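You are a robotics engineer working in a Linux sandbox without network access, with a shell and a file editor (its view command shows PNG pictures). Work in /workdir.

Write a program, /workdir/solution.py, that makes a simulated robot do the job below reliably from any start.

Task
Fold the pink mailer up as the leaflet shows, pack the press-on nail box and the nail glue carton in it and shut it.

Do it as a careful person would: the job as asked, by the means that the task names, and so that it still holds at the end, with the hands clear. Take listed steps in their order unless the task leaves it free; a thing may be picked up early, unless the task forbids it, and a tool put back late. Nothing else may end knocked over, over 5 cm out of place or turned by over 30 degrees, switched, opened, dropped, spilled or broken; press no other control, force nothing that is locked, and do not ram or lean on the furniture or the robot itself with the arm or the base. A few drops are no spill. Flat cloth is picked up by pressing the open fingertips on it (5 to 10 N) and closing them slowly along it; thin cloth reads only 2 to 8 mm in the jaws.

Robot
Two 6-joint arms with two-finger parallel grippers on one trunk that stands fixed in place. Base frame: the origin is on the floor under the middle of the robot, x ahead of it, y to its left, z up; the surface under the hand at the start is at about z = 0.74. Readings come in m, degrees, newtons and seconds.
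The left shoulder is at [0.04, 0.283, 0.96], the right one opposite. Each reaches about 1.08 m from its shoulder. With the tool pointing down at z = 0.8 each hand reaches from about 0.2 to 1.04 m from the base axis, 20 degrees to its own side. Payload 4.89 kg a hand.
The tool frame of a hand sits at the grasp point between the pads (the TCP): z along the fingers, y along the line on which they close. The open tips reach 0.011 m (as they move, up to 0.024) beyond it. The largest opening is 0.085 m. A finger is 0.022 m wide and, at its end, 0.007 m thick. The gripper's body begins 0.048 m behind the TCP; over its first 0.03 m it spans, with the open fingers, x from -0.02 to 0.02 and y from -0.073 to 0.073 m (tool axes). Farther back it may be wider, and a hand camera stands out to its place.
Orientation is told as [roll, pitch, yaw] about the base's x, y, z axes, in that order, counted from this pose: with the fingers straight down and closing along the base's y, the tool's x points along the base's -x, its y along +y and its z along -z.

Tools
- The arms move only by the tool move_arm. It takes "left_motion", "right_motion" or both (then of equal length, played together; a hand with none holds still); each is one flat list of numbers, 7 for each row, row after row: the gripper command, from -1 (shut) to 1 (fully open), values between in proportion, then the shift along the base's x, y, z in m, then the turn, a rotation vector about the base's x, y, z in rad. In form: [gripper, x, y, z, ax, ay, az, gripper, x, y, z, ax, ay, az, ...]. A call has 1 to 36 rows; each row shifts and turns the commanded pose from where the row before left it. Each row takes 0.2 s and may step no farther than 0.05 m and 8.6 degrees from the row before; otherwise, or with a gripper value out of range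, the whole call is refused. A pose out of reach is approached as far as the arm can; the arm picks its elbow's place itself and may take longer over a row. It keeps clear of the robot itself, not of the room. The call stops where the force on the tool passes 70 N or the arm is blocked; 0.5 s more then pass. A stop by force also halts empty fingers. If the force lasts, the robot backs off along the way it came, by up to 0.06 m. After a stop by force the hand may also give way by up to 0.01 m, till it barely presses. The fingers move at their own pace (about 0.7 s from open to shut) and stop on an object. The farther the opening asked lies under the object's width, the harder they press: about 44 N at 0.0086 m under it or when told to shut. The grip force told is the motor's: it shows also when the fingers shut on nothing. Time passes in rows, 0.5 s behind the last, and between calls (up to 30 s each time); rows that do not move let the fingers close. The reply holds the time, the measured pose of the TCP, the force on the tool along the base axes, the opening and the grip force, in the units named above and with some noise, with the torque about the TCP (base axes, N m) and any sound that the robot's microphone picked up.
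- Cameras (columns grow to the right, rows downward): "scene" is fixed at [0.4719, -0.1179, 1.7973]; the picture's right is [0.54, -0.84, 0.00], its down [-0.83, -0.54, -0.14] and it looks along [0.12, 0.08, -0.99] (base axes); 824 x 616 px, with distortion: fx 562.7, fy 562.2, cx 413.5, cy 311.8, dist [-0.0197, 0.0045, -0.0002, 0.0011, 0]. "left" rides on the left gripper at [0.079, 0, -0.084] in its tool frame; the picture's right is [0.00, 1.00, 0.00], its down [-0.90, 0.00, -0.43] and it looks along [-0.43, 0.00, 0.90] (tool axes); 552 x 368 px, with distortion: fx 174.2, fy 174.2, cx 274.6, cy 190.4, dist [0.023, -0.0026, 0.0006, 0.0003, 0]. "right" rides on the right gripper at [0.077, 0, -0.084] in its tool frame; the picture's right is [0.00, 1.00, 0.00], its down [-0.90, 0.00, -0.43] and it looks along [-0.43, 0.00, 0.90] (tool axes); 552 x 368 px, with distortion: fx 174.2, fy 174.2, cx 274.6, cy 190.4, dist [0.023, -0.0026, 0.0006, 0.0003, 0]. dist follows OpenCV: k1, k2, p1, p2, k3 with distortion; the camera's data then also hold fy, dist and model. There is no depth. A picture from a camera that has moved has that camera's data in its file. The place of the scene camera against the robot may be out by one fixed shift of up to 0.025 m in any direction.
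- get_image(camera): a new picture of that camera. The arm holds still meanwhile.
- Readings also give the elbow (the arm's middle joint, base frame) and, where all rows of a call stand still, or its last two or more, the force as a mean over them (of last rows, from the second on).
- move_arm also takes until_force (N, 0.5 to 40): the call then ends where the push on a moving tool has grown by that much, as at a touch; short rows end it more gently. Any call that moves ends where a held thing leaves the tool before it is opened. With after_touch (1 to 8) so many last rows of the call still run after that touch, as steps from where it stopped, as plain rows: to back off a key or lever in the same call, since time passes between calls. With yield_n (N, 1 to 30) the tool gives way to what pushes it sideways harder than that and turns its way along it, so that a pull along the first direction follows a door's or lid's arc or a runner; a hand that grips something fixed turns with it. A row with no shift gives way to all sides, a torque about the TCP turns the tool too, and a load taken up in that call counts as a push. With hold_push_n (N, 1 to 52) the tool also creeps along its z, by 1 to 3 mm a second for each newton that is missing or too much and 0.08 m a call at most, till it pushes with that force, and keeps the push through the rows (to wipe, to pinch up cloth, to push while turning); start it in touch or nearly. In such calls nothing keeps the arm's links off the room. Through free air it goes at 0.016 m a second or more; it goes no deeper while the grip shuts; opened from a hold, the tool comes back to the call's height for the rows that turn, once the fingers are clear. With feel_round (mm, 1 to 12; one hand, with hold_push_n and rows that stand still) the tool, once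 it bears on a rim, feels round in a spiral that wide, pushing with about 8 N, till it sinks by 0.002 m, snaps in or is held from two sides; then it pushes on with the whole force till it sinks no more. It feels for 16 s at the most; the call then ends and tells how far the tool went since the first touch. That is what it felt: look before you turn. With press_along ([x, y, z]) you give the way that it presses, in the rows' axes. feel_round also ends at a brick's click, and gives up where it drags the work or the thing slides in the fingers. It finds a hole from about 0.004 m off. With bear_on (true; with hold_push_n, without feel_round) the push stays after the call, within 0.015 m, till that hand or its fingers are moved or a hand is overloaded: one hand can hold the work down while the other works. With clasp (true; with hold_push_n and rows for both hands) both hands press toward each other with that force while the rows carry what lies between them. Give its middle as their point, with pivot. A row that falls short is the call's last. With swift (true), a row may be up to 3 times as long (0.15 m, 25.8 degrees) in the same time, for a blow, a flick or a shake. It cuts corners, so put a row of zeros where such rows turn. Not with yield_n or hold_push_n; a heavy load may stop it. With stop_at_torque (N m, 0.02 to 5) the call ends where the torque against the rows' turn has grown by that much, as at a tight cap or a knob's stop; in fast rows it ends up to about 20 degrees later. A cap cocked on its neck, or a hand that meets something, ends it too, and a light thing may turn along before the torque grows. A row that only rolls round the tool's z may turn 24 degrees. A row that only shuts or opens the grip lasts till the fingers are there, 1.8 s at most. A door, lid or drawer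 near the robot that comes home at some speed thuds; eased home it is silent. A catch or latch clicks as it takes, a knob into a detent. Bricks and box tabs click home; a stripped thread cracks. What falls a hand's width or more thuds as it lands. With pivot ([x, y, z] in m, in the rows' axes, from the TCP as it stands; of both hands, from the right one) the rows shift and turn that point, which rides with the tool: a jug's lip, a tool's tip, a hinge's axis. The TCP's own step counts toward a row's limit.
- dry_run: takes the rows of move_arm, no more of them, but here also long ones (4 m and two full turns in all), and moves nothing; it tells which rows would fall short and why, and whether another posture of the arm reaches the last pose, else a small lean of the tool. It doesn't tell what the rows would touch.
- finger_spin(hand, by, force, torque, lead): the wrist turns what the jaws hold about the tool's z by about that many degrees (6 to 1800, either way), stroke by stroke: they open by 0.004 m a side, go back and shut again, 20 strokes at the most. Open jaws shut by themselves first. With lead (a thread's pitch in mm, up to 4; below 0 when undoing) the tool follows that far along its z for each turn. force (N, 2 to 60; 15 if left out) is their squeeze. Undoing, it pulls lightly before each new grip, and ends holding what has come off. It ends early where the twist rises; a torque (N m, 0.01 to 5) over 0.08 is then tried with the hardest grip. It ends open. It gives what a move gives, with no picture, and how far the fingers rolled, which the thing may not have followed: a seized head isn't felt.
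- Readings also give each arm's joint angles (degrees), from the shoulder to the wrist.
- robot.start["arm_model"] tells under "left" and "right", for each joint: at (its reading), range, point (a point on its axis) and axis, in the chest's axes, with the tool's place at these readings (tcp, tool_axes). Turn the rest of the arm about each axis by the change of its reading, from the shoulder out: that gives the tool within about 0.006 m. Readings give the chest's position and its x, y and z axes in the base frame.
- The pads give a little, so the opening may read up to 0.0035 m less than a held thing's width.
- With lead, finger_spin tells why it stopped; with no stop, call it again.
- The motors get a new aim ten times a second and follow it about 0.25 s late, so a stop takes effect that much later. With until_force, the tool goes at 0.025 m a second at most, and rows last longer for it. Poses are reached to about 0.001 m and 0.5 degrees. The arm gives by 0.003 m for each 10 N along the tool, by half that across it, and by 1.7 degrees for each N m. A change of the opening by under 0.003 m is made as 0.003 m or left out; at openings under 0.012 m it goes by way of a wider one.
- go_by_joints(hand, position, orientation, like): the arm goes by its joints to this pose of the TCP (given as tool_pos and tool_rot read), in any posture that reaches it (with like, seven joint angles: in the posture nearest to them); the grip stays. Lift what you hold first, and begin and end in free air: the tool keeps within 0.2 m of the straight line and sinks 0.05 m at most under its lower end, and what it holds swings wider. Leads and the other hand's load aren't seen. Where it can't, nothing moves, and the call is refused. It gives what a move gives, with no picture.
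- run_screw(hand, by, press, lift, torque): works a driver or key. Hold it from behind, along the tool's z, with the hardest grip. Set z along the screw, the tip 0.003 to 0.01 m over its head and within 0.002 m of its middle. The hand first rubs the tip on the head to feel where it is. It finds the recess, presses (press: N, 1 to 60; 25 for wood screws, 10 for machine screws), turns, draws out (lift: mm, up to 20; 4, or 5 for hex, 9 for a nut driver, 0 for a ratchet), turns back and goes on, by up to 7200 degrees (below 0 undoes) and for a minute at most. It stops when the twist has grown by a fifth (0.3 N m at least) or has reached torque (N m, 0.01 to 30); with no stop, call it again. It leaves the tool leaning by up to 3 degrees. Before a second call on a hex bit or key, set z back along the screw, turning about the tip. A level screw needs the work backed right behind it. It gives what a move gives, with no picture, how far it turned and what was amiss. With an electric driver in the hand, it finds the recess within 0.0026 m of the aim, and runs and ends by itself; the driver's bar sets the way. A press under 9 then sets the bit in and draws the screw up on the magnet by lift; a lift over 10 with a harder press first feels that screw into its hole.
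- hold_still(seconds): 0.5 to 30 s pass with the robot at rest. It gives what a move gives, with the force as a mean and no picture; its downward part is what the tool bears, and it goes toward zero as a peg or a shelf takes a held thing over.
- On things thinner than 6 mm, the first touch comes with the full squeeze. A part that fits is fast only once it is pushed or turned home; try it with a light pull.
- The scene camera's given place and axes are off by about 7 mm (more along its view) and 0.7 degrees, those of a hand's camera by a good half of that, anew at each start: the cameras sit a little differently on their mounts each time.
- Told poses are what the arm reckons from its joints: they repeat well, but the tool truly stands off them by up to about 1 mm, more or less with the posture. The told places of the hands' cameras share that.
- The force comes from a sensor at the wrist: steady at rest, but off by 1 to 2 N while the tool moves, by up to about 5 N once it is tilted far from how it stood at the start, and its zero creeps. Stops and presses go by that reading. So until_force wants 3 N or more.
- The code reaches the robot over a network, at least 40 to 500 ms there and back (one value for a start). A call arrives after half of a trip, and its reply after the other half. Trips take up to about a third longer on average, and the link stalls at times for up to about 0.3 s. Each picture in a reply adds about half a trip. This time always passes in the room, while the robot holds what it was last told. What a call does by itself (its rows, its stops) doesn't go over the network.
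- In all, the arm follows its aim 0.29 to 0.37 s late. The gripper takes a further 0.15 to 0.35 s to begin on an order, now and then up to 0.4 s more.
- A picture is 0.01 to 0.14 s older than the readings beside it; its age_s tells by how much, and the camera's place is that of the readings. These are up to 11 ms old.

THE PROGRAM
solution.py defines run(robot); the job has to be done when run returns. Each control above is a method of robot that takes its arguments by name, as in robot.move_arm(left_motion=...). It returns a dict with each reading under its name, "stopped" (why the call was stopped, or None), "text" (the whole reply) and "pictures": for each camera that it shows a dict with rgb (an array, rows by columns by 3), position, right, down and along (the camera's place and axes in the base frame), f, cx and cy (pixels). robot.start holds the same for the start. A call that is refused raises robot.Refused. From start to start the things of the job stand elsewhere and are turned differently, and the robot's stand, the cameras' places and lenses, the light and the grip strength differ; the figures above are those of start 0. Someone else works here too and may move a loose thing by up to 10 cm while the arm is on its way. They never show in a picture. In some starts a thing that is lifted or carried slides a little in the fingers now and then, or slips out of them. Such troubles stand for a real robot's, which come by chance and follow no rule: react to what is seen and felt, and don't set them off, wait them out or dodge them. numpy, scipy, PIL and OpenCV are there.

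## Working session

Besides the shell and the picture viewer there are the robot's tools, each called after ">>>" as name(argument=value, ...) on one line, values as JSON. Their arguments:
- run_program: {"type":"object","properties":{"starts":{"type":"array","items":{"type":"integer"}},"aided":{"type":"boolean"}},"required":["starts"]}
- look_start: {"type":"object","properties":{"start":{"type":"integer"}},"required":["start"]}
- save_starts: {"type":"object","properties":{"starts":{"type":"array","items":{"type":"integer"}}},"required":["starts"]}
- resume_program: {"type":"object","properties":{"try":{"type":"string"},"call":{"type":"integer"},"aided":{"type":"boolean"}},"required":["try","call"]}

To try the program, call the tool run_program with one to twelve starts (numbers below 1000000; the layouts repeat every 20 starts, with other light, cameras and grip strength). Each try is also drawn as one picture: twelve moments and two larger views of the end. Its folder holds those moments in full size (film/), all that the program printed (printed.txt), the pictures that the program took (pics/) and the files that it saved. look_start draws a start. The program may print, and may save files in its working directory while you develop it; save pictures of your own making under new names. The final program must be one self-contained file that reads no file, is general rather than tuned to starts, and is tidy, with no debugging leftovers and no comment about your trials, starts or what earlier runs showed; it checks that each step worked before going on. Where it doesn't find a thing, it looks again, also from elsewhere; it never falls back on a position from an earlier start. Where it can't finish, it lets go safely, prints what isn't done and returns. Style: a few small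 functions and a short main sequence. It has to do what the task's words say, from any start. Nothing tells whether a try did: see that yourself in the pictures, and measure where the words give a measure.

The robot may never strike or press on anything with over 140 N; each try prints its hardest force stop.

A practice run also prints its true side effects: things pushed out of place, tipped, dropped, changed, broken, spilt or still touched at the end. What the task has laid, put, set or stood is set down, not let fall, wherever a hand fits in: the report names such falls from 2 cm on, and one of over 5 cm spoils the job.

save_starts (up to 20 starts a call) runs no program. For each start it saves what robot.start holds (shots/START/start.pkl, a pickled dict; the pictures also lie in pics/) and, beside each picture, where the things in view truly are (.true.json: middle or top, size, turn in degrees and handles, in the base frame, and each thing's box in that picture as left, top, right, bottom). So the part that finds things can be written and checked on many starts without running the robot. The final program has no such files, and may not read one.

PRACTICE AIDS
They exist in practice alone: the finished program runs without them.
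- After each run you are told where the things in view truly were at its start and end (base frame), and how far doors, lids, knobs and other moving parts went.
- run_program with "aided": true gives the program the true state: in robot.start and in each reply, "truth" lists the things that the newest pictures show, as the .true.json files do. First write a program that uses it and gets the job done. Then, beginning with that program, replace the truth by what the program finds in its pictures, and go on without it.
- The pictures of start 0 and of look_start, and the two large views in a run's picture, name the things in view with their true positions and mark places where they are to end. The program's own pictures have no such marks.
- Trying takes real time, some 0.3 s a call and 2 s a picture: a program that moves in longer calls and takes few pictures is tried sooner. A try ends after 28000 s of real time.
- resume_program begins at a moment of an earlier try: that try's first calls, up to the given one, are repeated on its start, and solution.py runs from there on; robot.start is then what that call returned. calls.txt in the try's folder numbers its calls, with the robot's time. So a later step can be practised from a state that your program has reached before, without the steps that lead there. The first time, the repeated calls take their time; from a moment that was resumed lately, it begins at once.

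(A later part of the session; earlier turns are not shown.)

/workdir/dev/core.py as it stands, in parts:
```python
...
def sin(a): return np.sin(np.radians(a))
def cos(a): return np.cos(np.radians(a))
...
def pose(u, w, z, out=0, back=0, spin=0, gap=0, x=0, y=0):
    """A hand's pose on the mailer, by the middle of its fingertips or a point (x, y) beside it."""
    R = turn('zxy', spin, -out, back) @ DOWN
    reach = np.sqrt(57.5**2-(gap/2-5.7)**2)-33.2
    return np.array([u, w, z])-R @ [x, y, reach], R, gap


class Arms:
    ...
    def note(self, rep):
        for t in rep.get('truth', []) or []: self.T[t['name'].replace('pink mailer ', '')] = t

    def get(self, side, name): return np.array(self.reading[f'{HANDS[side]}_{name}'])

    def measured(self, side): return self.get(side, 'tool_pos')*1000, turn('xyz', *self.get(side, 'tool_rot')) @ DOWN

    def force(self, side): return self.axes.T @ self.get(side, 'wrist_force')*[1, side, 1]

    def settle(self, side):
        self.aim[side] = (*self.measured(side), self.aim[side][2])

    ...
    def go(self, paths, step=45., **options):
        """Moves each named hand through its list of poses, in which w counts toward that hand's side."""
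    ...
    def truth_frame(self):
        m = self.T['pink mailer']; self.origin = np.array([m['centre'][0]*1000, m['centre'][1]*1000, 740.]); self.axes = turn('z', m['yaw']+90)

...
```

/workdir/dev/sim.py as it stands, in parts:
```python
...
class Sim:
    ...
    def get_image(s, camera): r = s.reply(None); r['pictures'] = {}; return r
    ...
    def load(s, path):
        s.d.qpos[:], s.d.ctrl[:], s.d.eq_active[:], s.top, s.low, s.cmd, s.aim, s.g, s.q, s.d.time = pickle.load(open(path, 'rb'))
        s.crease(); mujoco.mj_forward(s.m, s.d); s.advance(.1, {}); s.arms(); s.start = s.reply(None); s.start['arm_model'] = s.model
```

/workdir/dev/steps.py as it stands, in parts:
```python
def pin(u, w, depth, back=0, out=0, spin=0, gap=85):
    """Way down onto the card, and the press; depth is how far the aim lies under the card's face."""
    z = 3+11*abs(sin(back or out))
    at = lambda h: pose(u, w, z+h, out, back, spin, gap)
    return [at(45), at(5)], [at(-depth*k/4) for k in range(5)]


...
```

```bash
cd /workdir; for r in 012_start9 012_start2 013_start9 013_start2 014_start9 015_start2; do echo "== $r"; head -c 1500 runs/$r/printed.txt; done; cat dev/m2.py
```

```text
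== 012_start9
Traceback (most recent call last):
  File "solution.py", line 162, in run
    raise_back(a); a.truth_frame()
    ~~~~~~~~~~^^^
  File "solution.py", line 95, in raise_back
    a.report('B60', None)
    ~~~~~~~~^^^^^^^^^^^^^
  File "solution.py", line 67, in report
    if hasattr(self.robot, 'shot'): self.robot.shot(tag, **({'views': views} if views else {}), **kw)
                                    ~~~~~~~~~~~~~~~^^^^^^^^^^^^^^^^^^^^^^^^^^^^^^^^^^^^^^^^^^^^^^^^^^
TypeError: Robot.__getattr__.<locals>.call() takes 0 positional arguments but 1 was given
== 012_start2
Traceback (most recent call last):
  File "solution.py", line 162, in run
    raise_back(a); a.truth_frame()
    ~~~~~~~~~~^^^
  File "solution.py", line 95, in raise_back
    a.report('B60', None)
    ~~~~~~~~^^^^^^^^^^^^^
  File "solution.py", line 67, in report
    if hasattr(self.robot, 'shot'): self.robot.shot(tag, **({'views': views} if views else {}), **kw)
                                    ~~~~~~~~~~~~~~~^^^^^^^^^^^^^^^^^^^^^^^^^^^^^^^^^^^^^^^^^^^^^^^^^^
TypeError: Robot.__getattr__.<locals>.call() takes 0 positional arguments but 1 was given
== 013_start9
B20 t8.2  lF[-1,3,35]o86.0 rF[0,-1,0]o0.0 box 0,1,1 y1.0 t0 |
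B60 t12.7  lF[-1,3,35]o86.0 rF[0,-1,0]o0.0 box 0,1,1 y1.0 t0 |
Bfree t17.6  lF[-1,3,35]o86.0 rF[0,0,0]o0.0 box 0,1,1 y1.0 t0 |
B135 t22.6  lF[-1,2,35]o86.0 rF[0,0,0]o0.0 box 0,1,1 y1.0 t0 |
Bfree t28.0  lF[0,-1,0]o85.1 rF[0,0,0]o0.0 box 0,1,2 y1.0 t0 |
== 013_start2
B20 t7.8  lF[-2,5,37]o85.9 rF[-1,0,0]o0.0 box -0,1,1 y-1.0 t0 |
B60 t12.2  lF[-2,5,37]o85.9 rF[-1,0,0]o0.0 box -0,1,1 y-1.0 t0 |
Bfree t16.9  lF[-2,5,37]o85.9 rF[0,0,0]o0.0 box -0,1,1 y-1.0 t0 |
B135 t21.4  lF[-2,4,37]o85.9 rF[0,0,0]o0.0 box -0,1,1 y-1.0 t0 |
Bfree t26.6  lF[0,0,0]o85.3 rF[0,0,0]o0.0 box -0,1,2 y-1.0 t0 |
== 014_start9
6 -1 0 0 | w85.7 z-0.1 F-0.0,0.5 | w73.5 z-0.4 F8.5,0.7 | w72.4 z17.8 F6.6,-0.3 | w72.1 z18.3 F5.8,-0.2 | 4.2 3.0 -89.0
3 -1 0 0 | w86.1 z-0.1 F0.3,1.1 | w76.2 z-0.2 F8.8,0.8 | w75.2 z17.7 F7.6,-1.4 | w74.9 z17.8 F7.2,-1.3 | 4.3 2.6 -88.0
10 -1 0 0 | w85.8 z-0.1 F0.4,1.1 | w69.5 z-0.3 F9.0,1.0 | w69.0 z17.5 F7.9,-0.7 | w68.7 z17.7 F7.0,-0.7 | 4.1 3.0 -86.0
6 -3 0 0 | w86.4 z-0.4 F1.1,4.5 | w74.9 z-0.3 F12.6,6.4 | w73.6 z15.4 F8.6,-1.2 | w73.3 z15.5 F7.5,-1.1 | 3.8 2.3 -85.0
6 -1 1 0 | w86.2 z-0.2 F-0.6,1.2 | w73.2 z-0.2 F8.8,1.1 | w72.9 z17.9 F8.0,-0.5 | w72.7 z17.9 F7.5,-0.7 | 4.0 2.9 -84.0
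6 -1 0 -10 | w85.8 z-0.2 F0.8,1.4 | w72.9 z-0.3 F8.9,1.0 | w72.3 z17.3 F7.8,-0.7 | w72.1 z17.4 F7.2,-0.6 | 3.8 2.9 -83.0
6 -1 0 4 | w86.0 z1.5 F-0.6,2.9 | w73.8 z1.3 F8.4,0.6 | w73.2 z19.0 F6.8,-1.3 | w73.0 z19.1 F6.6,-1.2 | 4.1 2.6 -82.0
== 015_start2
B20 t8.4  lF[0,6,41]o85.9 rF[0,-6,0]o0.0 box 1,1,2 y-1.0 t0 | L9 BW13
B60 t13.3  lF[0,5,41]o85.9 rF[-1,-1,0]o0.0 box 1,1,1 y-1.0 t0 |


def run(robot):
    a = Arms(robot); a.truth_frame()
    def st():
        p, R = a.measured(-1); t = a.axes.T @ (p+R @ [-11, 0, 24]-a.origin); f = a.axes.T @ a.get(-1, 'wrist_force')
        return f"w{-t[1]:.1f} z{t[2]:.1f} F{-f[1]:.1f},{f[2]:.1f}"
    down, press = pin(-34, 0, 18, back=-40)
    a.go({1: down, -1: [pose(230, 96, 50, spin=-90), pose(230, 96, 4, spin=-90)]})
    a.settle(1); a.settle(-1); a.go({1: press})
    for over, z, co, out in ((6, -1, 0, 0), (3, -1, 0, 0), (10, -1, 0, 0), (6, -3, 0, 0), (6, -1, 1, 0), (6, -1, 0, -10), (6, -1, 0, 4)):
        def edge(angle, w, r=176):
            return pose(54+r*cos(angle), w, r*sin(angle)+z+max(0, 22*sin(out)), out=out, back=-co*angle, spin=-90, x=-11)
        a.go({-1: [edge(2, 86), edge(0, 86), edge(0, 86)]}); s0 = st()
        a.go({-1: [edge(0, 76), edge(0, 76-over)]+[edge(0, 76-over)]*2}); s1 = st()
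        a.go({-1: [edge(t, 76-over) for t in (1, 3, 6, 6, 6)]}); s2 = st()
        a.reading = robot.hold_still(seconds=1.5); s3 = st()
        a.note(robot.get_image(camera='left'))
        print(over, z, co, out, '|', s0, '|', s1, '|', s2, '|', s3, '|', a.T['back wall']['now'], a.T['lid']['now'], a.T['pink mailer']['yaw'])
        a.go({-1: [edge(3, 76-over), edge(3, 88)]})
        a.truth_frame()
```

```bash
cd /workdir/dev; cat > m2.py <<'E'


def run(robot):
    a = Arms(robot); a.truth_frame()
    def st():
        p, R = a.measured(-1); t = a.axes.T @ (p+R @ [-11, 0, 24]-a.origin); f = a.force(-1)-free
        return f"w{-t[1]:.1f} z{t[2]:.1f} F{f[0]:.1f},{f[1]:.1f},{f[2]:.1f}"
    down, press = pin(25, 0, 22, back=-35)
    a.go({1: down, -1: [pose(230, 96, 50, spin=-90), pose(230, 96, 4, spin=-90)]})
    a.settle(1); a.settle(-1); a.go({1: press}); free = a.force(-1); print(a.force(1))
    fast, slow = [1, 3, 7, 13, 19], [.5, 1.5, 3, 5, 7, 9, 11, 13, 15, 17, 19]
    for name, over, z, co, out, angles in (('cur', 3.3, 0, 1, 0, fast), ('norot', 3.3, 0, 0, 0, fast), ('slow', 3.3, 0, 1, 0, slow), ('low', 3.3, -2, 1, 0, fast), ('deep', 7, 0, 1, 0, fast), ('deeplow', 7, -2, 0, 0, slow), ('lean', 5, -1, 0, 12, fast), ('hold', 3.3, -1, 0, 0, fast)):
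        def edge(angle, w, r=176):
            return pose(54+r*cos(angle), w, r*sin(angle)+z+max(0, 22*sin(out)), out=out, back=-co*angle, spin=-90, x=-11)
        a.go({-1: [edge(2, 86), edge(0, 86), edge(0, 86)]})
        a.go({-1: [edge(0, 76), edge(0, 76-over)]+[edge(0, 76-over)]*2}); s1 = st()
        opt = dict(hold_push_n=9, press_along=(a.axes @ [0, 1, 0]).tolist()) if name == 'hold' else {}
        a.go({-1: [edge(t, 76-over) for t in angles+[19, 19]]}, **opt); s2 = st()
        a.note(robot.get_image(camera='left'))
        print(name, '|', s1, '|', s2, '|', a.T['back wall']['now'], a.T['lid']['now'], a.T['pink mailer']['yaw'])
        if opt: a.settle(-1)
        a.go({-1: [edge(12, 76-over), edge(5, 76-over), edge(5, 76-over), edge(5, 90)]})
        a.note(robot.get_image(camera='left')); a.truth_frame()
E
cat core.py steps.py m2.py > ../solution.py
```

```text
(no output)
```

>>> run_program(starts=[2,9], aided=true)

```text
start 2: the program ran to its end; ended at 70 s after 50 calls; force stops 1, the hardest at 70 N; side effects: mailer is still touched; picture: runs/018_start2/film.png
truly, at the start (base frame, m): pink mailer middle [0.451, -0.05, 0.741], turned -92.0 degrees; press-on nail box middle [0.53, 0.334, 0.748], turned 118.0 degrees; pink mailer inside top [0.455, -0.05, 0.743], turned -92.0 degrees; nail glue carton middle [0.519, -0.338, 0.748], turned 156.0 degrees; pink mailer left lid wing middle [0.621, 0.048, 0.741], turned to 0.0 degrees (shut 90.0, open 0.0); pink mailer left back ear middle [0.537, 0.061, 0.741], turned to 0.0 degrees (shut 90.0, open 0.0); pink mailer left inner wall middle [0.458, 0.138, 0.741], turned to 0.0 degrees (shut 90.0, open 0.0); pink mailer left wall top middle [0.457, 0.106, 0.741],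 turned to 0.0 degrees (shut 90.0, open 0.0); pink mailer left outer wall middle [0.455, 0.073, 0.741], turned to -0.0 degrees (shut 90.0, open 0.0); pink mailer lid middle [0.617, -0.056, 0.741], turned to -0.0 degrees (shut 90.0, open 0.0); pink mailer tuck flap middle [0.695, -0.058, 0.741], turned to -0.0 degrees (shut 90.0, open 0.0); leaflet middle [0.868, -0.035, 0.873], turned -97.0 degrees; pink mailer back wall middle [0.535, -0.053, 0.741], turned to -0.0 degrees (shut 90.0, open 0.0); pink mailer right lid wing middle [0.614, -0.159, 0.741], turned to 0.0 degrees (shut 90.0, open 0.0); pink mailer left front ear middle [0.373, 0.066, 0.741], turned to -0.0 degrees (shut 90.0, open 0.0); pink mailer right back ear middle [0.53, -0.166, 0.741], turned to 0.0 degrees (shut 90.0, open 0.0)
truly, at the end (base frame, m): pink mailer middle [0.451, -0.049, 0.741], turned -82.0 degrees; press-on nail box middle [0.53, 0.334, 0.748], turned 118.0 degrees; pink mailer inside top [0.455, -0.049, 0.743], turned -82.0 degrees; nail glue carton middle [0.519, -0.338, 0.748], turned 156.0 degrees; pink mailer back wall middle [0.534, -0.038, 0.741], turned to -0.0 degrees (shut 90.0, open 0.0); pink mailer right lid wing middle [0.629, -0.13, 0.742], turned to 0.0 degrees (shut 90.0, open 0.0); pink mailer front wall middle [0.369, -0.06, 0.742], turned to 0.3 degrees (shut 90.0, open 0.0); pink mailer tuck flap middle [0.693, -0.017, 0.742], turned to 0.0 degrees (shut 90.0, open 0.0); pink mailer right outer wall middle [0.468, -0.171, 0.742], turned to 0.0 degrees (shut 90.0, open 0.0); pink mailer right back ear middle [0.548, -0.151, 0.742], turned to 0.1 degrees (shut 90.0, open 0.0); pink mailer lid middle [0.615, -0.027, 0.742], turned to 0.1 degrees (shut 90.0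, open 0.0); pink mailer left outer wall middle [0.435, 0.073, 0.742], turned to 0.2 degrees (shut 90.0, open 0.0); pink mailer left back ear middle [0.518, 0.074, 0.742], turned to 0.1 degrees (shut 90.0, open 0.0); pink mailer right front ear middle [0.385, -0.173, 0.742], turned to 0.1 degrees (shut 90.0, open 0.0); pink mailer right wall top middle [0.472, -0.204, 0.742], turned to -0.0 degrees (shut 90.0, open 0.0); pink mailer left front ear middle [0.355, 0.053, 0.742], turned to 0.0 degrees (shut 90.0, open 0.0)
truly, parts that move: pink mailer left lid wing turns from 90 (shut) to 0 (open) degrees: 0 at the start, 0 to 0 on the way, 0 at the end; pink mailer left back ear turns from 90 (shut) to 0 (open) degrees: 0 at the start, 0 to 0.1 on the way, 0.1 at the end; pink mailer left inner wall turns from 90 (shut) to 0 (open) degrees: 0 at the start, 0 to 0 on the way, 0 at the end; pink mailer left wall top turns from 90 (shut) to 0 (open) degrees: 0 at the start, 0 to 0 on the way, 0 at the end; pink mailer left outer wall turns from 90 (shut) to 0 (open) degrees: -0 at the start, -0 to 0.5 on the way, 0.2 at the end; pink mailer lid turns from 90 (shut) to 0 (open) degrees: -0 at the start, -0 to 0.1 on the way, 0.1 at the end; pink mailer tuck flap turns from 90 (shut) to 0 (open) degrees: -0 at the start, -0 to -0 on the way, 0 at the end; pink mailer back wall turns from 90 (shut) to 0 (open) degrees: -0 at the start, -0 to 0.1 on the way, -0 at the end
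[-5.48649812  8.11346648 47.4       ]
STOP stopped in row 4 (left hand): the force on the tool passed its limit at 70 N (the readings
cur | w74.6 z-0.4 F-1.4,-1.6,2.6 | w74.4 z56.9 F-0.6,0.2,-0.4 | 0.0 -0.0 -91.0
norot | w73.4 z0.2 F0.5,0.5,-0.1 | w73.7 z56.5 F0.3,-0.1,-0.4 | 0.0 0.0 -90.0
slow | w73.7 z-0.4 F0.6,0.8,0.0 | w73.6 z57.7 F-0.4,-0.0,-0.2 | 0.1 0.0 -89.0
low | w73.9 z-0.5 F0.5,2.4,2.5 | w73.8 z56.0 F-0.8,0.4,-0.6 | 0.0 0.0 -88.0
deep | w70.1 z0.4 F-0.0,0.1,-0.4 | w69.7 z57.7 F-1.0,0.2,-0.3 | 0.0 -0.0 -86.0
deeplow | w70.3 z-0.5 F0.7,1.9,2.4 | w70.0 z55.4 F0.6,-0.5,-0.4 | 0.1 0.0 -84.0
lean | w71.6 z4.1 F0.1,-1.1,-0.5 | w71.6 z60.9 F0.5,-1.4,0.2 | 0.0 0.0 -84.0
hold | w73.4 z-0.2 F0.9,1.6,2.2 | w58.2 z56.6 F0.1,-0.4,-0.1 | -0.0 0.1 -82.0

start 9: the program ran to its end; ended at 76 s after 50 calls; force stops 1, the hardest at 70 N; side effects: mailer is still touched; picture: runs/018_start9/film.png
truly, at the start (base frame, m): pink mailer middle [0.503, -0.05, 0.741], turned -90.0 degrees; press-on nail box middle [0.596, 0.234, 0.748], turned 58.0 degrees; pink mailer inside top [0.507, -0.051, 0.743], turned -90.0 degrees; nail glue carton middle [0.575, -0.335, 0.748], turned -110.0 degrees; pink mailer right inner wall middle [0.502, -0.239, 0.741], turned to 0.0 degrees (shut 90.0, open 0.0); pink mailer right back ear middle [0.584, -0.165, 0.741], turned to 0.0 degrees (shut 90.0, open 0.0); pink mailer right wall top middle [0.502, -0.206, 0.741], turned to 0.0 degrees (shut 90.0, open 0.0); pink mailer right lid wing middle [0.668, -0.155, 0.741], turned to 0.0 degrees (shut 90.0, open 0.0); pink mailer left inner wall middle [0.504, 0.138, 0.741], turned to 0.0 degrees (shut 90.0, open 0.0); pink mailer left wall top middle [0.504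, 0.105, 0.741], turned to 0.0 degrees (shut 90.0, open 0.0); pink mailer right outer wall middle [0.502, -0.173, 0.741], turned to -0.0 degrees (shut 90.0, open 0.0); pink mailer left outer wall middle [0.503, 0.073, 0.741], turned to -0.0 degrees (shut 90.0, open 0.0); pink mailer left back ear middle [0.585, 0.063, 0.741], turned to 0.0 degrees (shut 90.0, open 0.0); pink mailer left front ear middle [0.421, 0.064, 0.741], turned to -0.0 degrees (shut 90.0, open 0.0); pink mailer right front ear middle [0.42, -0.164, 0.741], turned to -0.0 degrees (shut 90.0, open 0.0); pink mailer left lid wing middle [0.669, 0.052, 0.741], turned to 0.0 degrees (shut 90.0, open 0.0)
truly, at the end (base frame, m): pink mailer middle [0.497, -0.051, 0.741], turned -81.0 degrees; press-on nail box middle [0.596, 0.234, 0.748], turned 58.0 degrees; pink mailer inside top [0.501, -0.051, 0.743], turned -81.0 degrees; nail glue carton middle [0.575, -0.335, 0.748], turned -110.0 degrees; pink mailer back wall middle [0.58, -0.038, 0.742], turned to 0.0 degrees (shut 90.0, open 0.0); pink mailer right lid wing middle [0.678, -0.126, 0.742], turned to 0.0 degrees (shut 90.0, open 0.0); pink mailer front wall middle [0.415, -0.065, 0.742], turned to 0.3 degrees (shut 90.0, open 0.0); pink mailer tuck flap middle [0.738, -0.011, 0.742], turned to 0.2 degrees (shut 90.0, open 0.0); pink mailer right outer wall middle [0.517, -0.173, 0.742], turned to 0.1 degrees (shut 90.0, open 0.0); pink mailer right back ear middle [0.597, -0.15, 0.742], turned to 0.1 degrees (shut 90.0, open 0.0); pink mailer lid middle [0.66, -0.024, 0.742], turned to 0.1 degrees (shut 90.0, open 0.0); pink mailer left outer wall middle [0.477, 0.07, 0.742], turned to 0.1 degrees (shut 90.0, open 0.0); pink mailer left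 back ear middle [0.56, 0.074, 0.742], turned to 0.1 degrees (shut 90.0, open 0.0); pink mailer right wall top middle [0.523, -0.205, 0.742], turned to -0.0 degrees (shut 90.0, open 0.0); pink mailer left front ear middle [0.398, 0.047, 0.742], turned to 0.0 degrees (shut 90.0, open 0.0); pink mailer left wall top middle [0.472, 0.102, 0.742], turned to -0.0 degrees (shut 90.0, open 0.0)
truly, parts that move: pink mailer right inner wall turns from 90 (shut) to 0 (open) degrees: 0 at the start, 0 to 0 on the way, 0 at the end; pink mailer right back ear turns from 90 (shut) to 0 (open) degrees: 0 at the start, 0 to 0.2 on the way, 0.1 at the end; pink mailer right wall top turns from 90 (shut) to 0 (open) degrees: 0 at the start, 0 to 0 on the way, -0 at the end; pink mailer right lid wing turns from 90 (shut) to 0 (open) degrees: 0 at the start, 0 to 0 on the way, 0 at the end; pink mailer left inner wall turns from 90 (shut) to 0 (open) degrees: 0 at the start, 0 to 0 on the way, 0 at the end; pink mailer left wall top turns from 90 (shut) to 0 (open) degrees: 0 at the start, 0 to 0 on the way, -0 at the end; pink mailer right outer wall turns from 90 (shut) to 0 (open) degrees: -0 at the start, -0 to 0.2 on the way, 0.1 at the end; pink mailer left outer wall turns from 90 (shut) to 0 (open) degrees: -0 at the start, -0 to 0.5 on the way, 0.1 at the end
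[-4.5  6.5 48.2]
STOP stopped in row 4 (left hand): the force on the tool passed its limit at 70 N (the readings
cur | w77.4 z-0.3 F0.2,-1.2,1.9 | w74.3 z57.7 F-0.2,0.7,-0.4 | 0.1 0.0 -89.0
norot | w74.7 z0.5 F-0.0,1.2,0.3 | w74.3 z57.5 F0.3,-0.4,-0.5 | 0.1 0.0 -88.0
slow | w74.5 z0.7 F0.3,0.9,0.0 | w74.0 z57.6 F-0.5,0.3,-0.2 | 0.0 0.0 -87.0
low | w74.9 z-0.2 F0.7,3.1,2.4 | w74.2 z55.9 F-0.2,0.4,-0.2 | 0.0 0.0 -86.0
deep | w71.0 z0.8 F0.7,1.2,0.0 | w70.5 z58.3 F-0.1,0.1,-0.2 | 0.0 -0.0 -84.0
deeplow | w71.1 z-0.2 F0.5,2.6,3.1 | w70.4 z55.6 F0.1,-0.8,-0.8 | 0.0 0.0 -82.0
lean | w72.7 z4.7 F0.4,-0.3,-0.3 | w72.2 z61.6 F0.2,-0.9,-0.8 | 0.0 0.0 -82.0
hold | w74.1 z-0.3 F0.6,1.8,1.5 | w59.1 z56.9 F0.0,0.0,-0.5 | 0.0 0.1 -81.0
```

```bash
cd /workdir/dev; python3 - <<'E'
s=open('m2.py').read()
s=s.replace("a.go({1: press}); free = a.force(-1); print(a.force(1))","a.go({1: [press[1]]*7}, hold_push_n=50, bear_on=True, press_along=[0, 0, -1]); free = a.force(-1); print(a.force(1), a.reading['time'], a.reading['stopped'])\n    if a.force(1)[2] < 35: print(a.reading['text']); return")
s=s.replace("a.T['pink mailer']['yaw'])","a.T['pink mailer']['yaw'], a.force(1).round())")
open('m2.py','w').write(s)
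E
cat core.py steps.py m2.py > ../solution.py
```

```text
(no output)
```

>>> run_program(starts=[2], aided=true)

```text
start 2: the program ran to its end; ended at 70 s after 50 calls; force stops 1, the hardest at 70 N; side effects: mailer is still touched; picture: runs/019_start2/film.png
truly, at the start (base frame, m): pink mailer middle [0.451, -0.05, 0.741], turned -92.0 degrees; press-on nail box middle [0.53, 0.334, 0.748], turned 118.0 degrees; pink mailer inside top [0.455, -0.05, 0.743], turned -92.0 degrees; nail glue carton middle [0.519, -0.338, 0.748], turned 156.0 degrees; pink mailer left lid wing middle [0.621, 0.048, 0.741], turned to 0.0 degrees (shut 90.0, open 0.0); pink mailer left back ear middle [0.537, 0.061, 0.741], turned to 0.0 degrees (shut 90.0, open 0.0); pink mailer left inner wall middle [0.458, 0.138, 0.741], turned to 0.0 degrees (shut 90.0, open 0.0); pink mailer left wall top middle [0.457, 0.106, 0.741], turned to 0.0 degrees (shut 90.0, open 0.0); pink mailer left outer wall middle [0.455, 0.073, 0.741], turned to -0.0 degrees (shut 90.0, open 0.0); pink mailer lid middle [0.617, -0.056, 0.741], turned to -0.0 degrees (shut 90.0, open 0.0); pink mailer tuck flap middle [0.695, -0.058, 0.741], turned to -0.0 degrees (shut 90.0, open 0.0); leaflet middle [0.868, -0.035, 0.873], turned -97.0 degrees; pink mailer back wall middle [0.535, -0.053, 0.741], turned to -0.0 degrees (shut 90.0, open 0.0); pink mailer right lid wing middle [0.614, -0.159, 0.741], turned to 0.0 degrees (shut 90.0, open 0.0); pink mailer left front ear middle [0.373, 0.066, 0.741], turned to -0.0 degrees (shut 90.0, open 0.0); pink mailer right back ear middle [0.53, -0.166, 0.741], turned to 0.0 degrees (shut 90.0, open 0.0)
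truly, at the end (base frame, m): pink mailer middle [0.446, -0.051, 0.741], turned -82.0 degrees; press-on nail box middle [0.53, 0.334, 0.748], turned 118.0 degrees; pink mailer inside top [0.45, -0.05, 0.743], turned -82.0 degrees; nail glue carton middle [0.519, -0.338, 0.748], turned 156.0 degrees; pink mailer back wall middle [0.529, -0.04, 0.741], turned to -0.0 degrees (shut 90.0, open 0.0); pink mailer right lid wing middle [0.624, -0.131, 0.742], turned to 0.0 degrees (shut 90.0, open 0.0); pink mailer front wall middle [0.364, -0.062, 0.742], turned to 0.3 degrees (shut 90.0, open 0.0); pink mailer tuck flap middle [0.687, -0.018, 0.742], turned to 0.0 degrees (shut 90.0, open 0.0); pink mailer right outer wall middle [0.463, -0.173, 0.742], turned to 0.1 degrees (shut 90.0, open 0.0); pink mailer right back ear middle [0.543, -0.152, 0.742], turned to 0.3 degrees (shut 90.0, open 0.0); pink mailer left outer wall middle [0.429, 0.071, 0.742], turned to 0.1 degrees (shut 90.0, open 0.0); pink mailer lid middle [0.61, -0.029, 0.742], turned to 0.1 degrees (shut 90.0, open 0.0); pink mailer left back ear middle [0.512, 0.073, 0.742], turned to 0.0 degrees (shut 90.0, open 0.0); pink mailer right front ear middle [0.38, -0.175, 0.742], turned to 0.1 degrees (shut 90.0, open 0.0); pink mailer right wall top middle [0.467, -0.205, 0.742], turned to -0.0 degrees (shut 90.0, open 0.0); pink mailer left front ear middle [0.349, 0.051, 0.742], turned to 0.0 degrees (shut 90.0, open 0.0)
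truly, parts that move: pink mailer left lid wing turns from 90 (shut) to 0 (open) degrees: 0 at the start, 0 to 0 on the way, 0 at the end; pink mailer left back ear turns from 90 (shut) to 0 (open) degrees: 0 at the start, 0 to 0 on the way, 0 at the end; pink mailer left inner wall turns from 90 (shut) to 0 (open) degrees: 0 at the start, 0 to 0 on the way, 0 at the end; pink mailer left wall top turns from 90 (shut) to 0 (open) degrees: 0 at the start, 0 to 0 on the way, -0 at the end; pink mailer left outer wall turns from 90 (shut) to 0 (open) degrees: -0 at the start, -0 to 0.5 on the way, 0.1 at the end; pink mailer lid turns from 90 (shut) to 0 (open) degrees: -0 at the start, -0.1 to 0.1 on the way, 0.1 at the end; pink mailer tuck flap turns from 90 (shut) to 0 (open) degrees: -0 at the start, -0 to -0 on the way, 0 at the end; pink mailer back wall turns from 90 (shut) to 0 (open) degrees: -0 at the start, -0 to 0.1 on the way, -0 at the end
[-3.06004054  7.39771261 49.6       ] 5.6 None
STOP stopped in row 4 (left hand): the force on the tool passed its limit at 70 N (the readings
cur | w75.5 z-0.5 F-1.0,-1.4,2.1 | w73.9 z57.2 F-0.7,0.4,-0.2 | 0.1 -0.0 -91.0 [-1.  1.  3.]
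norot | w73.7 z0.7 F0.0,0.7,0.0 | w73.6 z57.2 F0.3,-0.2,-0.5 | 0.0 0.0 -90.0 [-1.  0.  2.]
slow | w73.7 z0.3 F0.4,1.2,0.1 | w73.7 z57.5 F-0.6,0.4,-0.3 | 0.1 0.0 -89.0 [-1.  1.  3.]
low | w74.1 z-0.5 F-0.4,2.1,3.3 | w73.7 z56.2 F-0.5,0.4,-0.1 | 0.0 0.0 -88.0 [-1.  1.  2.]
deep | w70.5 z0.8 F0.8,0.9,-0.5 | w69.7 z57.9 F-0.7,0.6,-0.2 | 0.1 0.0 -86.0 [-1.  1.  3.]
deeplow | w70.5 z-0.3 F0.3,2.8,3.4 | w69.8 z56.0 F0.2,-0.2,-0.3 | 0.1 0.0 -84.0 [-2.  1.  3.]
lean | w71.7 z4.1 F0.2,-0.9,-0.0 | w71.3 z61.4 F0.4,-1.2,-0.5 | 0.0 0.0 -84.0 [-1.  1.  3.]
hold | w73.6 z-0.4 F0.2,0.6,0.2 | w57.2 z56.8 F0.6,0.0,-0.0 | -0.0 0.1 -82.0 [-2.  1.  3.]
```

```bash
cd /workdir/dev; sed -i 's/hold_push_n=50, bear_on/hold_push_n=42, bear_on/; s/        opt = dict(hold_push_n=9/        if a.force(1)[2] < 25: print(a.reading["text"]); return\n        opt = dict(hold_push_n=9/' m2.py
cat core.py steps.py m2.py > ../solution.py
```

```text
(no output)
```

>>> run_program(starts=[2], aided=true)

```text
start 2: the program ran to its end; ended at 70 s after 50 calls; force stops 0; side effects: mailer is still touched; picture: runs/020_start2/film.png
truly, at the start (base frame, m): pink mailer middle [0.451, -0.05, 0.741], turned -92.0 degrees; press-on nail box middle [0.53, 0.334, 0.748], turned 118.0 degrees; pink mailer inside top [0.455, -0.05, 0.743], turned -92.0 degrees; nail glue carton middle [0.519, -0.338, 0.748], turned 156.0 degrees; pink mailer left lid wing middle [0.621, 0.048, 0.741], turned to 0.0 degrees (shut 90.0, open 0.0); pink mailer left back ear middle [0.537, 0.061, 0.741], turned to 0.0 degrees (shut 90.0, open 0.0); pink mailer left inner wall middle [0.458, 0.138, 0.741], turned to 0.0 degrees (shut 90.0, open 0.0); pink mailer left wall top middle [0.457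, 0.106, 0.741], turned to 0.0 degrees (shut 90.0, open 0.0); pink mailer left outer wall middle [0.455, 0.073, 0.741], turned to -0.0 degrees (shut 90.0, open 0.0); pink mailer lid middle [0.617, -0.056, 0.741], turned to -0.0 degrees (shut 90.0, open 0.0); pink mailer tuck flap middle [0.695, -0.058, 0.741], turned to -0.0 degrees (shut 90.0, open 0.0); leaflet middle [0.868, -0.035, 0.873], turned -97.0 degrees; pink mailer back wall middle [0.535, -0.053, 0.741], turned to -0.0 degrees (shut 90.0, open 0.0); pink mailer right lid wing middle [0.614, -0.159, 0.741], turned to 0.0 degrees (shut 90.0, open 0.0); pink mailer left front ear middle [0.373, 0.066, 0.741], turned to -0.0 degrees (shut 90.0, open 0.0); pink mailer right back ear middle [0.53, -0.166, 0.741], turned to 0.0 degrees (shut 90.0, open 0.0)
truly, at the end (base frame, m): pink mailer middle [0.451, -0.05, 0.741], turned -88.0 degrees; press-on nail box middle [0.53, 0.334, 0.748], turned 118.0 degrees; pink mailer inside top [0.455, -0.05, 0.743], turned -88.0 degrees; nail glue carton middle [0.519, -0.338, 0.748], turned 156.0 degrees; pink mailer back wall middle [0.535, -0.046, 0.742], turned to 0.6 degrees (shut 90.0, open 0.0); pink mailer right lid wing middle [0.621, -0.146, 0.742], turned to 0.4 degrees (shut 90.0, open 0.0); pink mailer front wall middle [0.368, -0.054, 0.742], turned to 0.6 degrees (shut 90.0, open 0.0); pink mailer tuck flap middle [0.694, -0.04, 0.742], turned to 0.1 degrees (shut 90.0, open 0.0); pink mailer lid middle [0.616, -0.043, 0.742], turned to -0.8 degrees (shut 90.0, open 0.0); pink mailer right outer wall middle [0.456, -0.173, 0.742], turned to 0.6 degrees (shut 90.0, open 0.0); pink mailer left outer wall middle [0.446, 0.073, 0.742], turned to 0.7 degrees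 (shut 90.0, open 0.0); pink mailer right back ear middle [0.538, -0.16, 0.742], turned to 0.6 degrees (shut 90.0, open 0.0); pink mailer left back ear middle [0.528, 0.067, 0.742], turned to 0.3 degrees (shut 90.0, open 0.0); pink mailer right front ear middle [0.374, -0.167, 0.742], turned to 0.1 degrees (shut 90.0, open 0.0); pink mailer left front ear middle [0.364, 0.06, 0.742], turned to 0.0 degrees (shut 90.0, open 0.0); pink mailer right wall top middle [0.458, -0.206, 0.742], turned to -0.0 degrees (shut 90.0, open 0.0)
truly, parts that move: pink mailer left lid wing turns from 90 (shut) to 0 (open) degrees: 0 at the start, 0 to 0 on the way, 0 at the end; pink mailer left back ear turns from 90 (shut) to 0 (open) degrees: 0 at the start, 0 to 0.3 on the way, 0.3 at the end; pink mailer left inner wall turns from 90 (shut) to 0 (open) degrees: 0 at the start, 0 to 0 on the way, 0 at the end; pink mailer left wall top turns from 90 (shut) to 0 (open) degrees: 0 at the start, 0 to 0 on the way, -0 at the end; pink mailer left outer wall turns from 90 (shut) to 0 (open) degrees: -0 at the start, -0 to 0.7 on the way, 0.7 at the end; pink mailer lid turns from 90 (shut) to 0 (open) degrees: -0 at the start, -0.8 to 9.4 on the way, -0.8 at the end; pink mailer tuck flap turns from 90 (shut) to 0 (open) degrees: -0 at the start, -0.7 to 1.3 on the way, 0.1 at the end; pink mailer back wall turns from 90 (shut) to 0 (open) degrees: -0 at the start, -0 to 12.7 on the way, 0.6 at the end
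[-5.86055535  4.49820976 40.6       ] 5.6 None
cur | w75.6 z-0.3 F1.4,7.9,0.3 | w73.2 z57.4 F-0.6,0.7,-0.4 | 0.4 -0.6 -91.0 [-2.  4. 40.]
norot | w75.6 z-0.6 F1.3,8.9,0.4 | w73.1 z56.8 F0.1,-0.0,-0.4 | 0.5 -0.8 -90.0 [-4.  7. 43.]
slow | w77.1 z-0.5 F1.4,10.5,0.3 | w76.3 z56.5 F-0.2,9.3,-1.4 | 12.6 9.4 -90.0 [-1.  6. 41.]
low | w76.3 z-0.4 F-3.0,8.8,5.0 | w76.1 z54.3 F1.2,7.1,-0.9 | 12.2 9.1 -90.0 [-1.  7. 40.]
deep | w72.5 z-0.1 F-1.3,8.8,0.8 | w72.3 z56.2 F-0.5,8.1,-1.8 | 12.7 9.1 -89.0 [-1.  6. 40.]
deeplow | w73.1 z-0.5 F0.0,11.4,4.7 | w72.9 z54.1 F2.0,9.9,-1.3 | 12.7 8.9 -88.0 [-1.  5. 42.]
lean | w71.2 z3.9 F0.5,0.2,1.4 | w70.9 z61.0 F0.3,-1.0,-0.5 | 0.0 0.0 -88.0 [-2.  4. 42.]
hold | w76.6 z-0.4 F-1.6,9.8,3.5 | w76.6 z54.2 F0.8,9.4,-1.7 | 12.5 8.3 -88.0 [-1.  5. 42.]
```

```bash
cd /workdir/runs; for r in 014_start9 015_start9 016_start9 016_start2 017_start9 017_start2 018_start2 020_start2; do echo $r $(stat -c %y $r/solution.py | cut -c12-19) pics $(ls -tr $r/pics/*.png | head -1 | xargs stat -c %y | cut -c12-19) $(ls -t $r/pics/*.png | head -1 | xargs stat -c %y | cut -c12-19) film $(stat -c %y $r/film.png | cut -c12-19) n $(ls $r/pics/*.png | wc -l); done; head -12 020_start2/calls.txt | cut -c1-150; nproc; uptime
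```

```text
014_start9 10:04:44 pics 00:00:00 00:00:00 film 00:00:00 n 10
015_start9 10:15:31 pics 00:00:00 00:00:00 film 00:00:00 n 25
016_start9 10:31:38 pics 00:00:00 00:00:00 film 00:00:00 n 24
016_start2 10:31:38 pics 00:00:00 00:00:00 film 00:00:00 n 9
017_start9 10:48:14 pics 00:00:00 00:00:00 film 00:00:00 n 9
017_start2 10:48:14 pics 00:00:00 00:00:00 film 00:00:00 n 3
018_start2 11:07:57 pics 00:00:00 00:00:00 film 00:00:00 n 19
020_start2 11:35:10 pics 00:00:00 00:00:00 film 00:00:00 n 19
1 3.4 s move_arm
2 5.6 s move_arm
3 8.0 s move_arm
4 9.6 s move_arm
5 11.8 s move_arm
6 12.0 s get_image
7 13.7 s move_arm
8 13.9 s get_image
9 15.4 s move_arm
10 17.1 s move_arm
11 19.3 s move_arm
12 19.8 s get_image
2
 11:47:02 up  3:14,  0 users,  load average: 0.03, 0.01, 0.00
```

```bash
cd /workdir/dev
python3 - <<'E'
import json,numpy as np
for s in range(20):
    T={}
    for c in ('scene','left','right'):
        for t in json.load(open(f'/workdir/shots/{s}/pics/000_{c}.true.json'))['things']: T[t['name']]=t
    f=lambda n: (np.round(np.array(T[n]['centre'][:2])*1000).astype(int).tolist(), T[n]['yaw']) if n in T else None
    m=f('pink mailer'); print(s,m[0],m[1]+90,f('press-on nail box'),f('nail glue carton'),f('leaflet'),T.get('leaflet',{}).get('size'))
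E
```

```text
0 [596, -43] -5.0 ([676, 312], 112.0) ([676, -411], -113.0) None None
1 [506, -13] -32.0 ([533, 261], -61.0) ([573, -377], 63.0) ([917, -165], -100.0) [0.42, 0.193, 0.265]
2 [451, -50] -2.0 ([530, 334], 118.0) ([519, -338], 156.0) ([868, -35], -97.0) [0.42, 0.193, 0.265]
3 [555, -53] -1.0 ([632, 286], -138.0) ([606, -356], 172.0) ([940, 103], -80.0) [0.42, 0.193, 0.265]
4 [514, -122] 49.0 ([584, 261], -110.0) ([556, -378], -64.0) None None
5 [499, 55] 14.0 ([545, 360], 150.0) ([579, -315], -132.0) ([909, -18], -103.0) [0.42, 0.193, 0.265]
6 [426, -22] 4.0 ([494, 344], -94.0) ([451, -345], 81.0) None None
7 [392, -58] -24.0 ([468, 300], -103.0) ([460, -342], 82.0) ([824, -68], -76.0) [0.42, 0.193, 0.265]
8 [513, 84] -13.0 ([588, 399], -31.0) ([536, -312], 171.0) None None
9 [503, -50] 0.0 ([596, 234], 58.0) ([575, -335], -110.0) None None
10 [534, -61] -22.0 ([635, 271], 26.0) ([570, -374], 16.0) None None
11 [421, 66] -46.0 ([488, 385], 128.0) ([473, -238], -92.0) ([813, 123], -97.0) [0.42, 0.193, 0.265]
12 [540, 89] 15.0 ([607, 443], 168.0) ([607, -286], -69.0) None None
13 [558, -10] 17.0 ([574, 340], -151.0) ([637, -345], 73.0) None None
14 [563, 69] -19.0 ([640, 359], 20.0) ([630, -221], -159.0) None None
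15 [538, -10] 9.0 ([645, 308], 52.0) ([540, -301], -116.0) None None
16 [445, 19] -6.0 ([507, 370], 158.0) ([521, -223], -101.0) None None
17 [610, 26] -21.0 ([643, 384], -108.0) ([668, -264], 91.0) None None
18 [454, -39] 32.0 ([519, 281], 77.0) ([509, -414], -106.0) ([846, -197], -99.0) [0.42, 0.193, 0.265]
19 [512, -145] -12.0 ([543, 294], 94.0) ([578, -366], -103.0) None None
```

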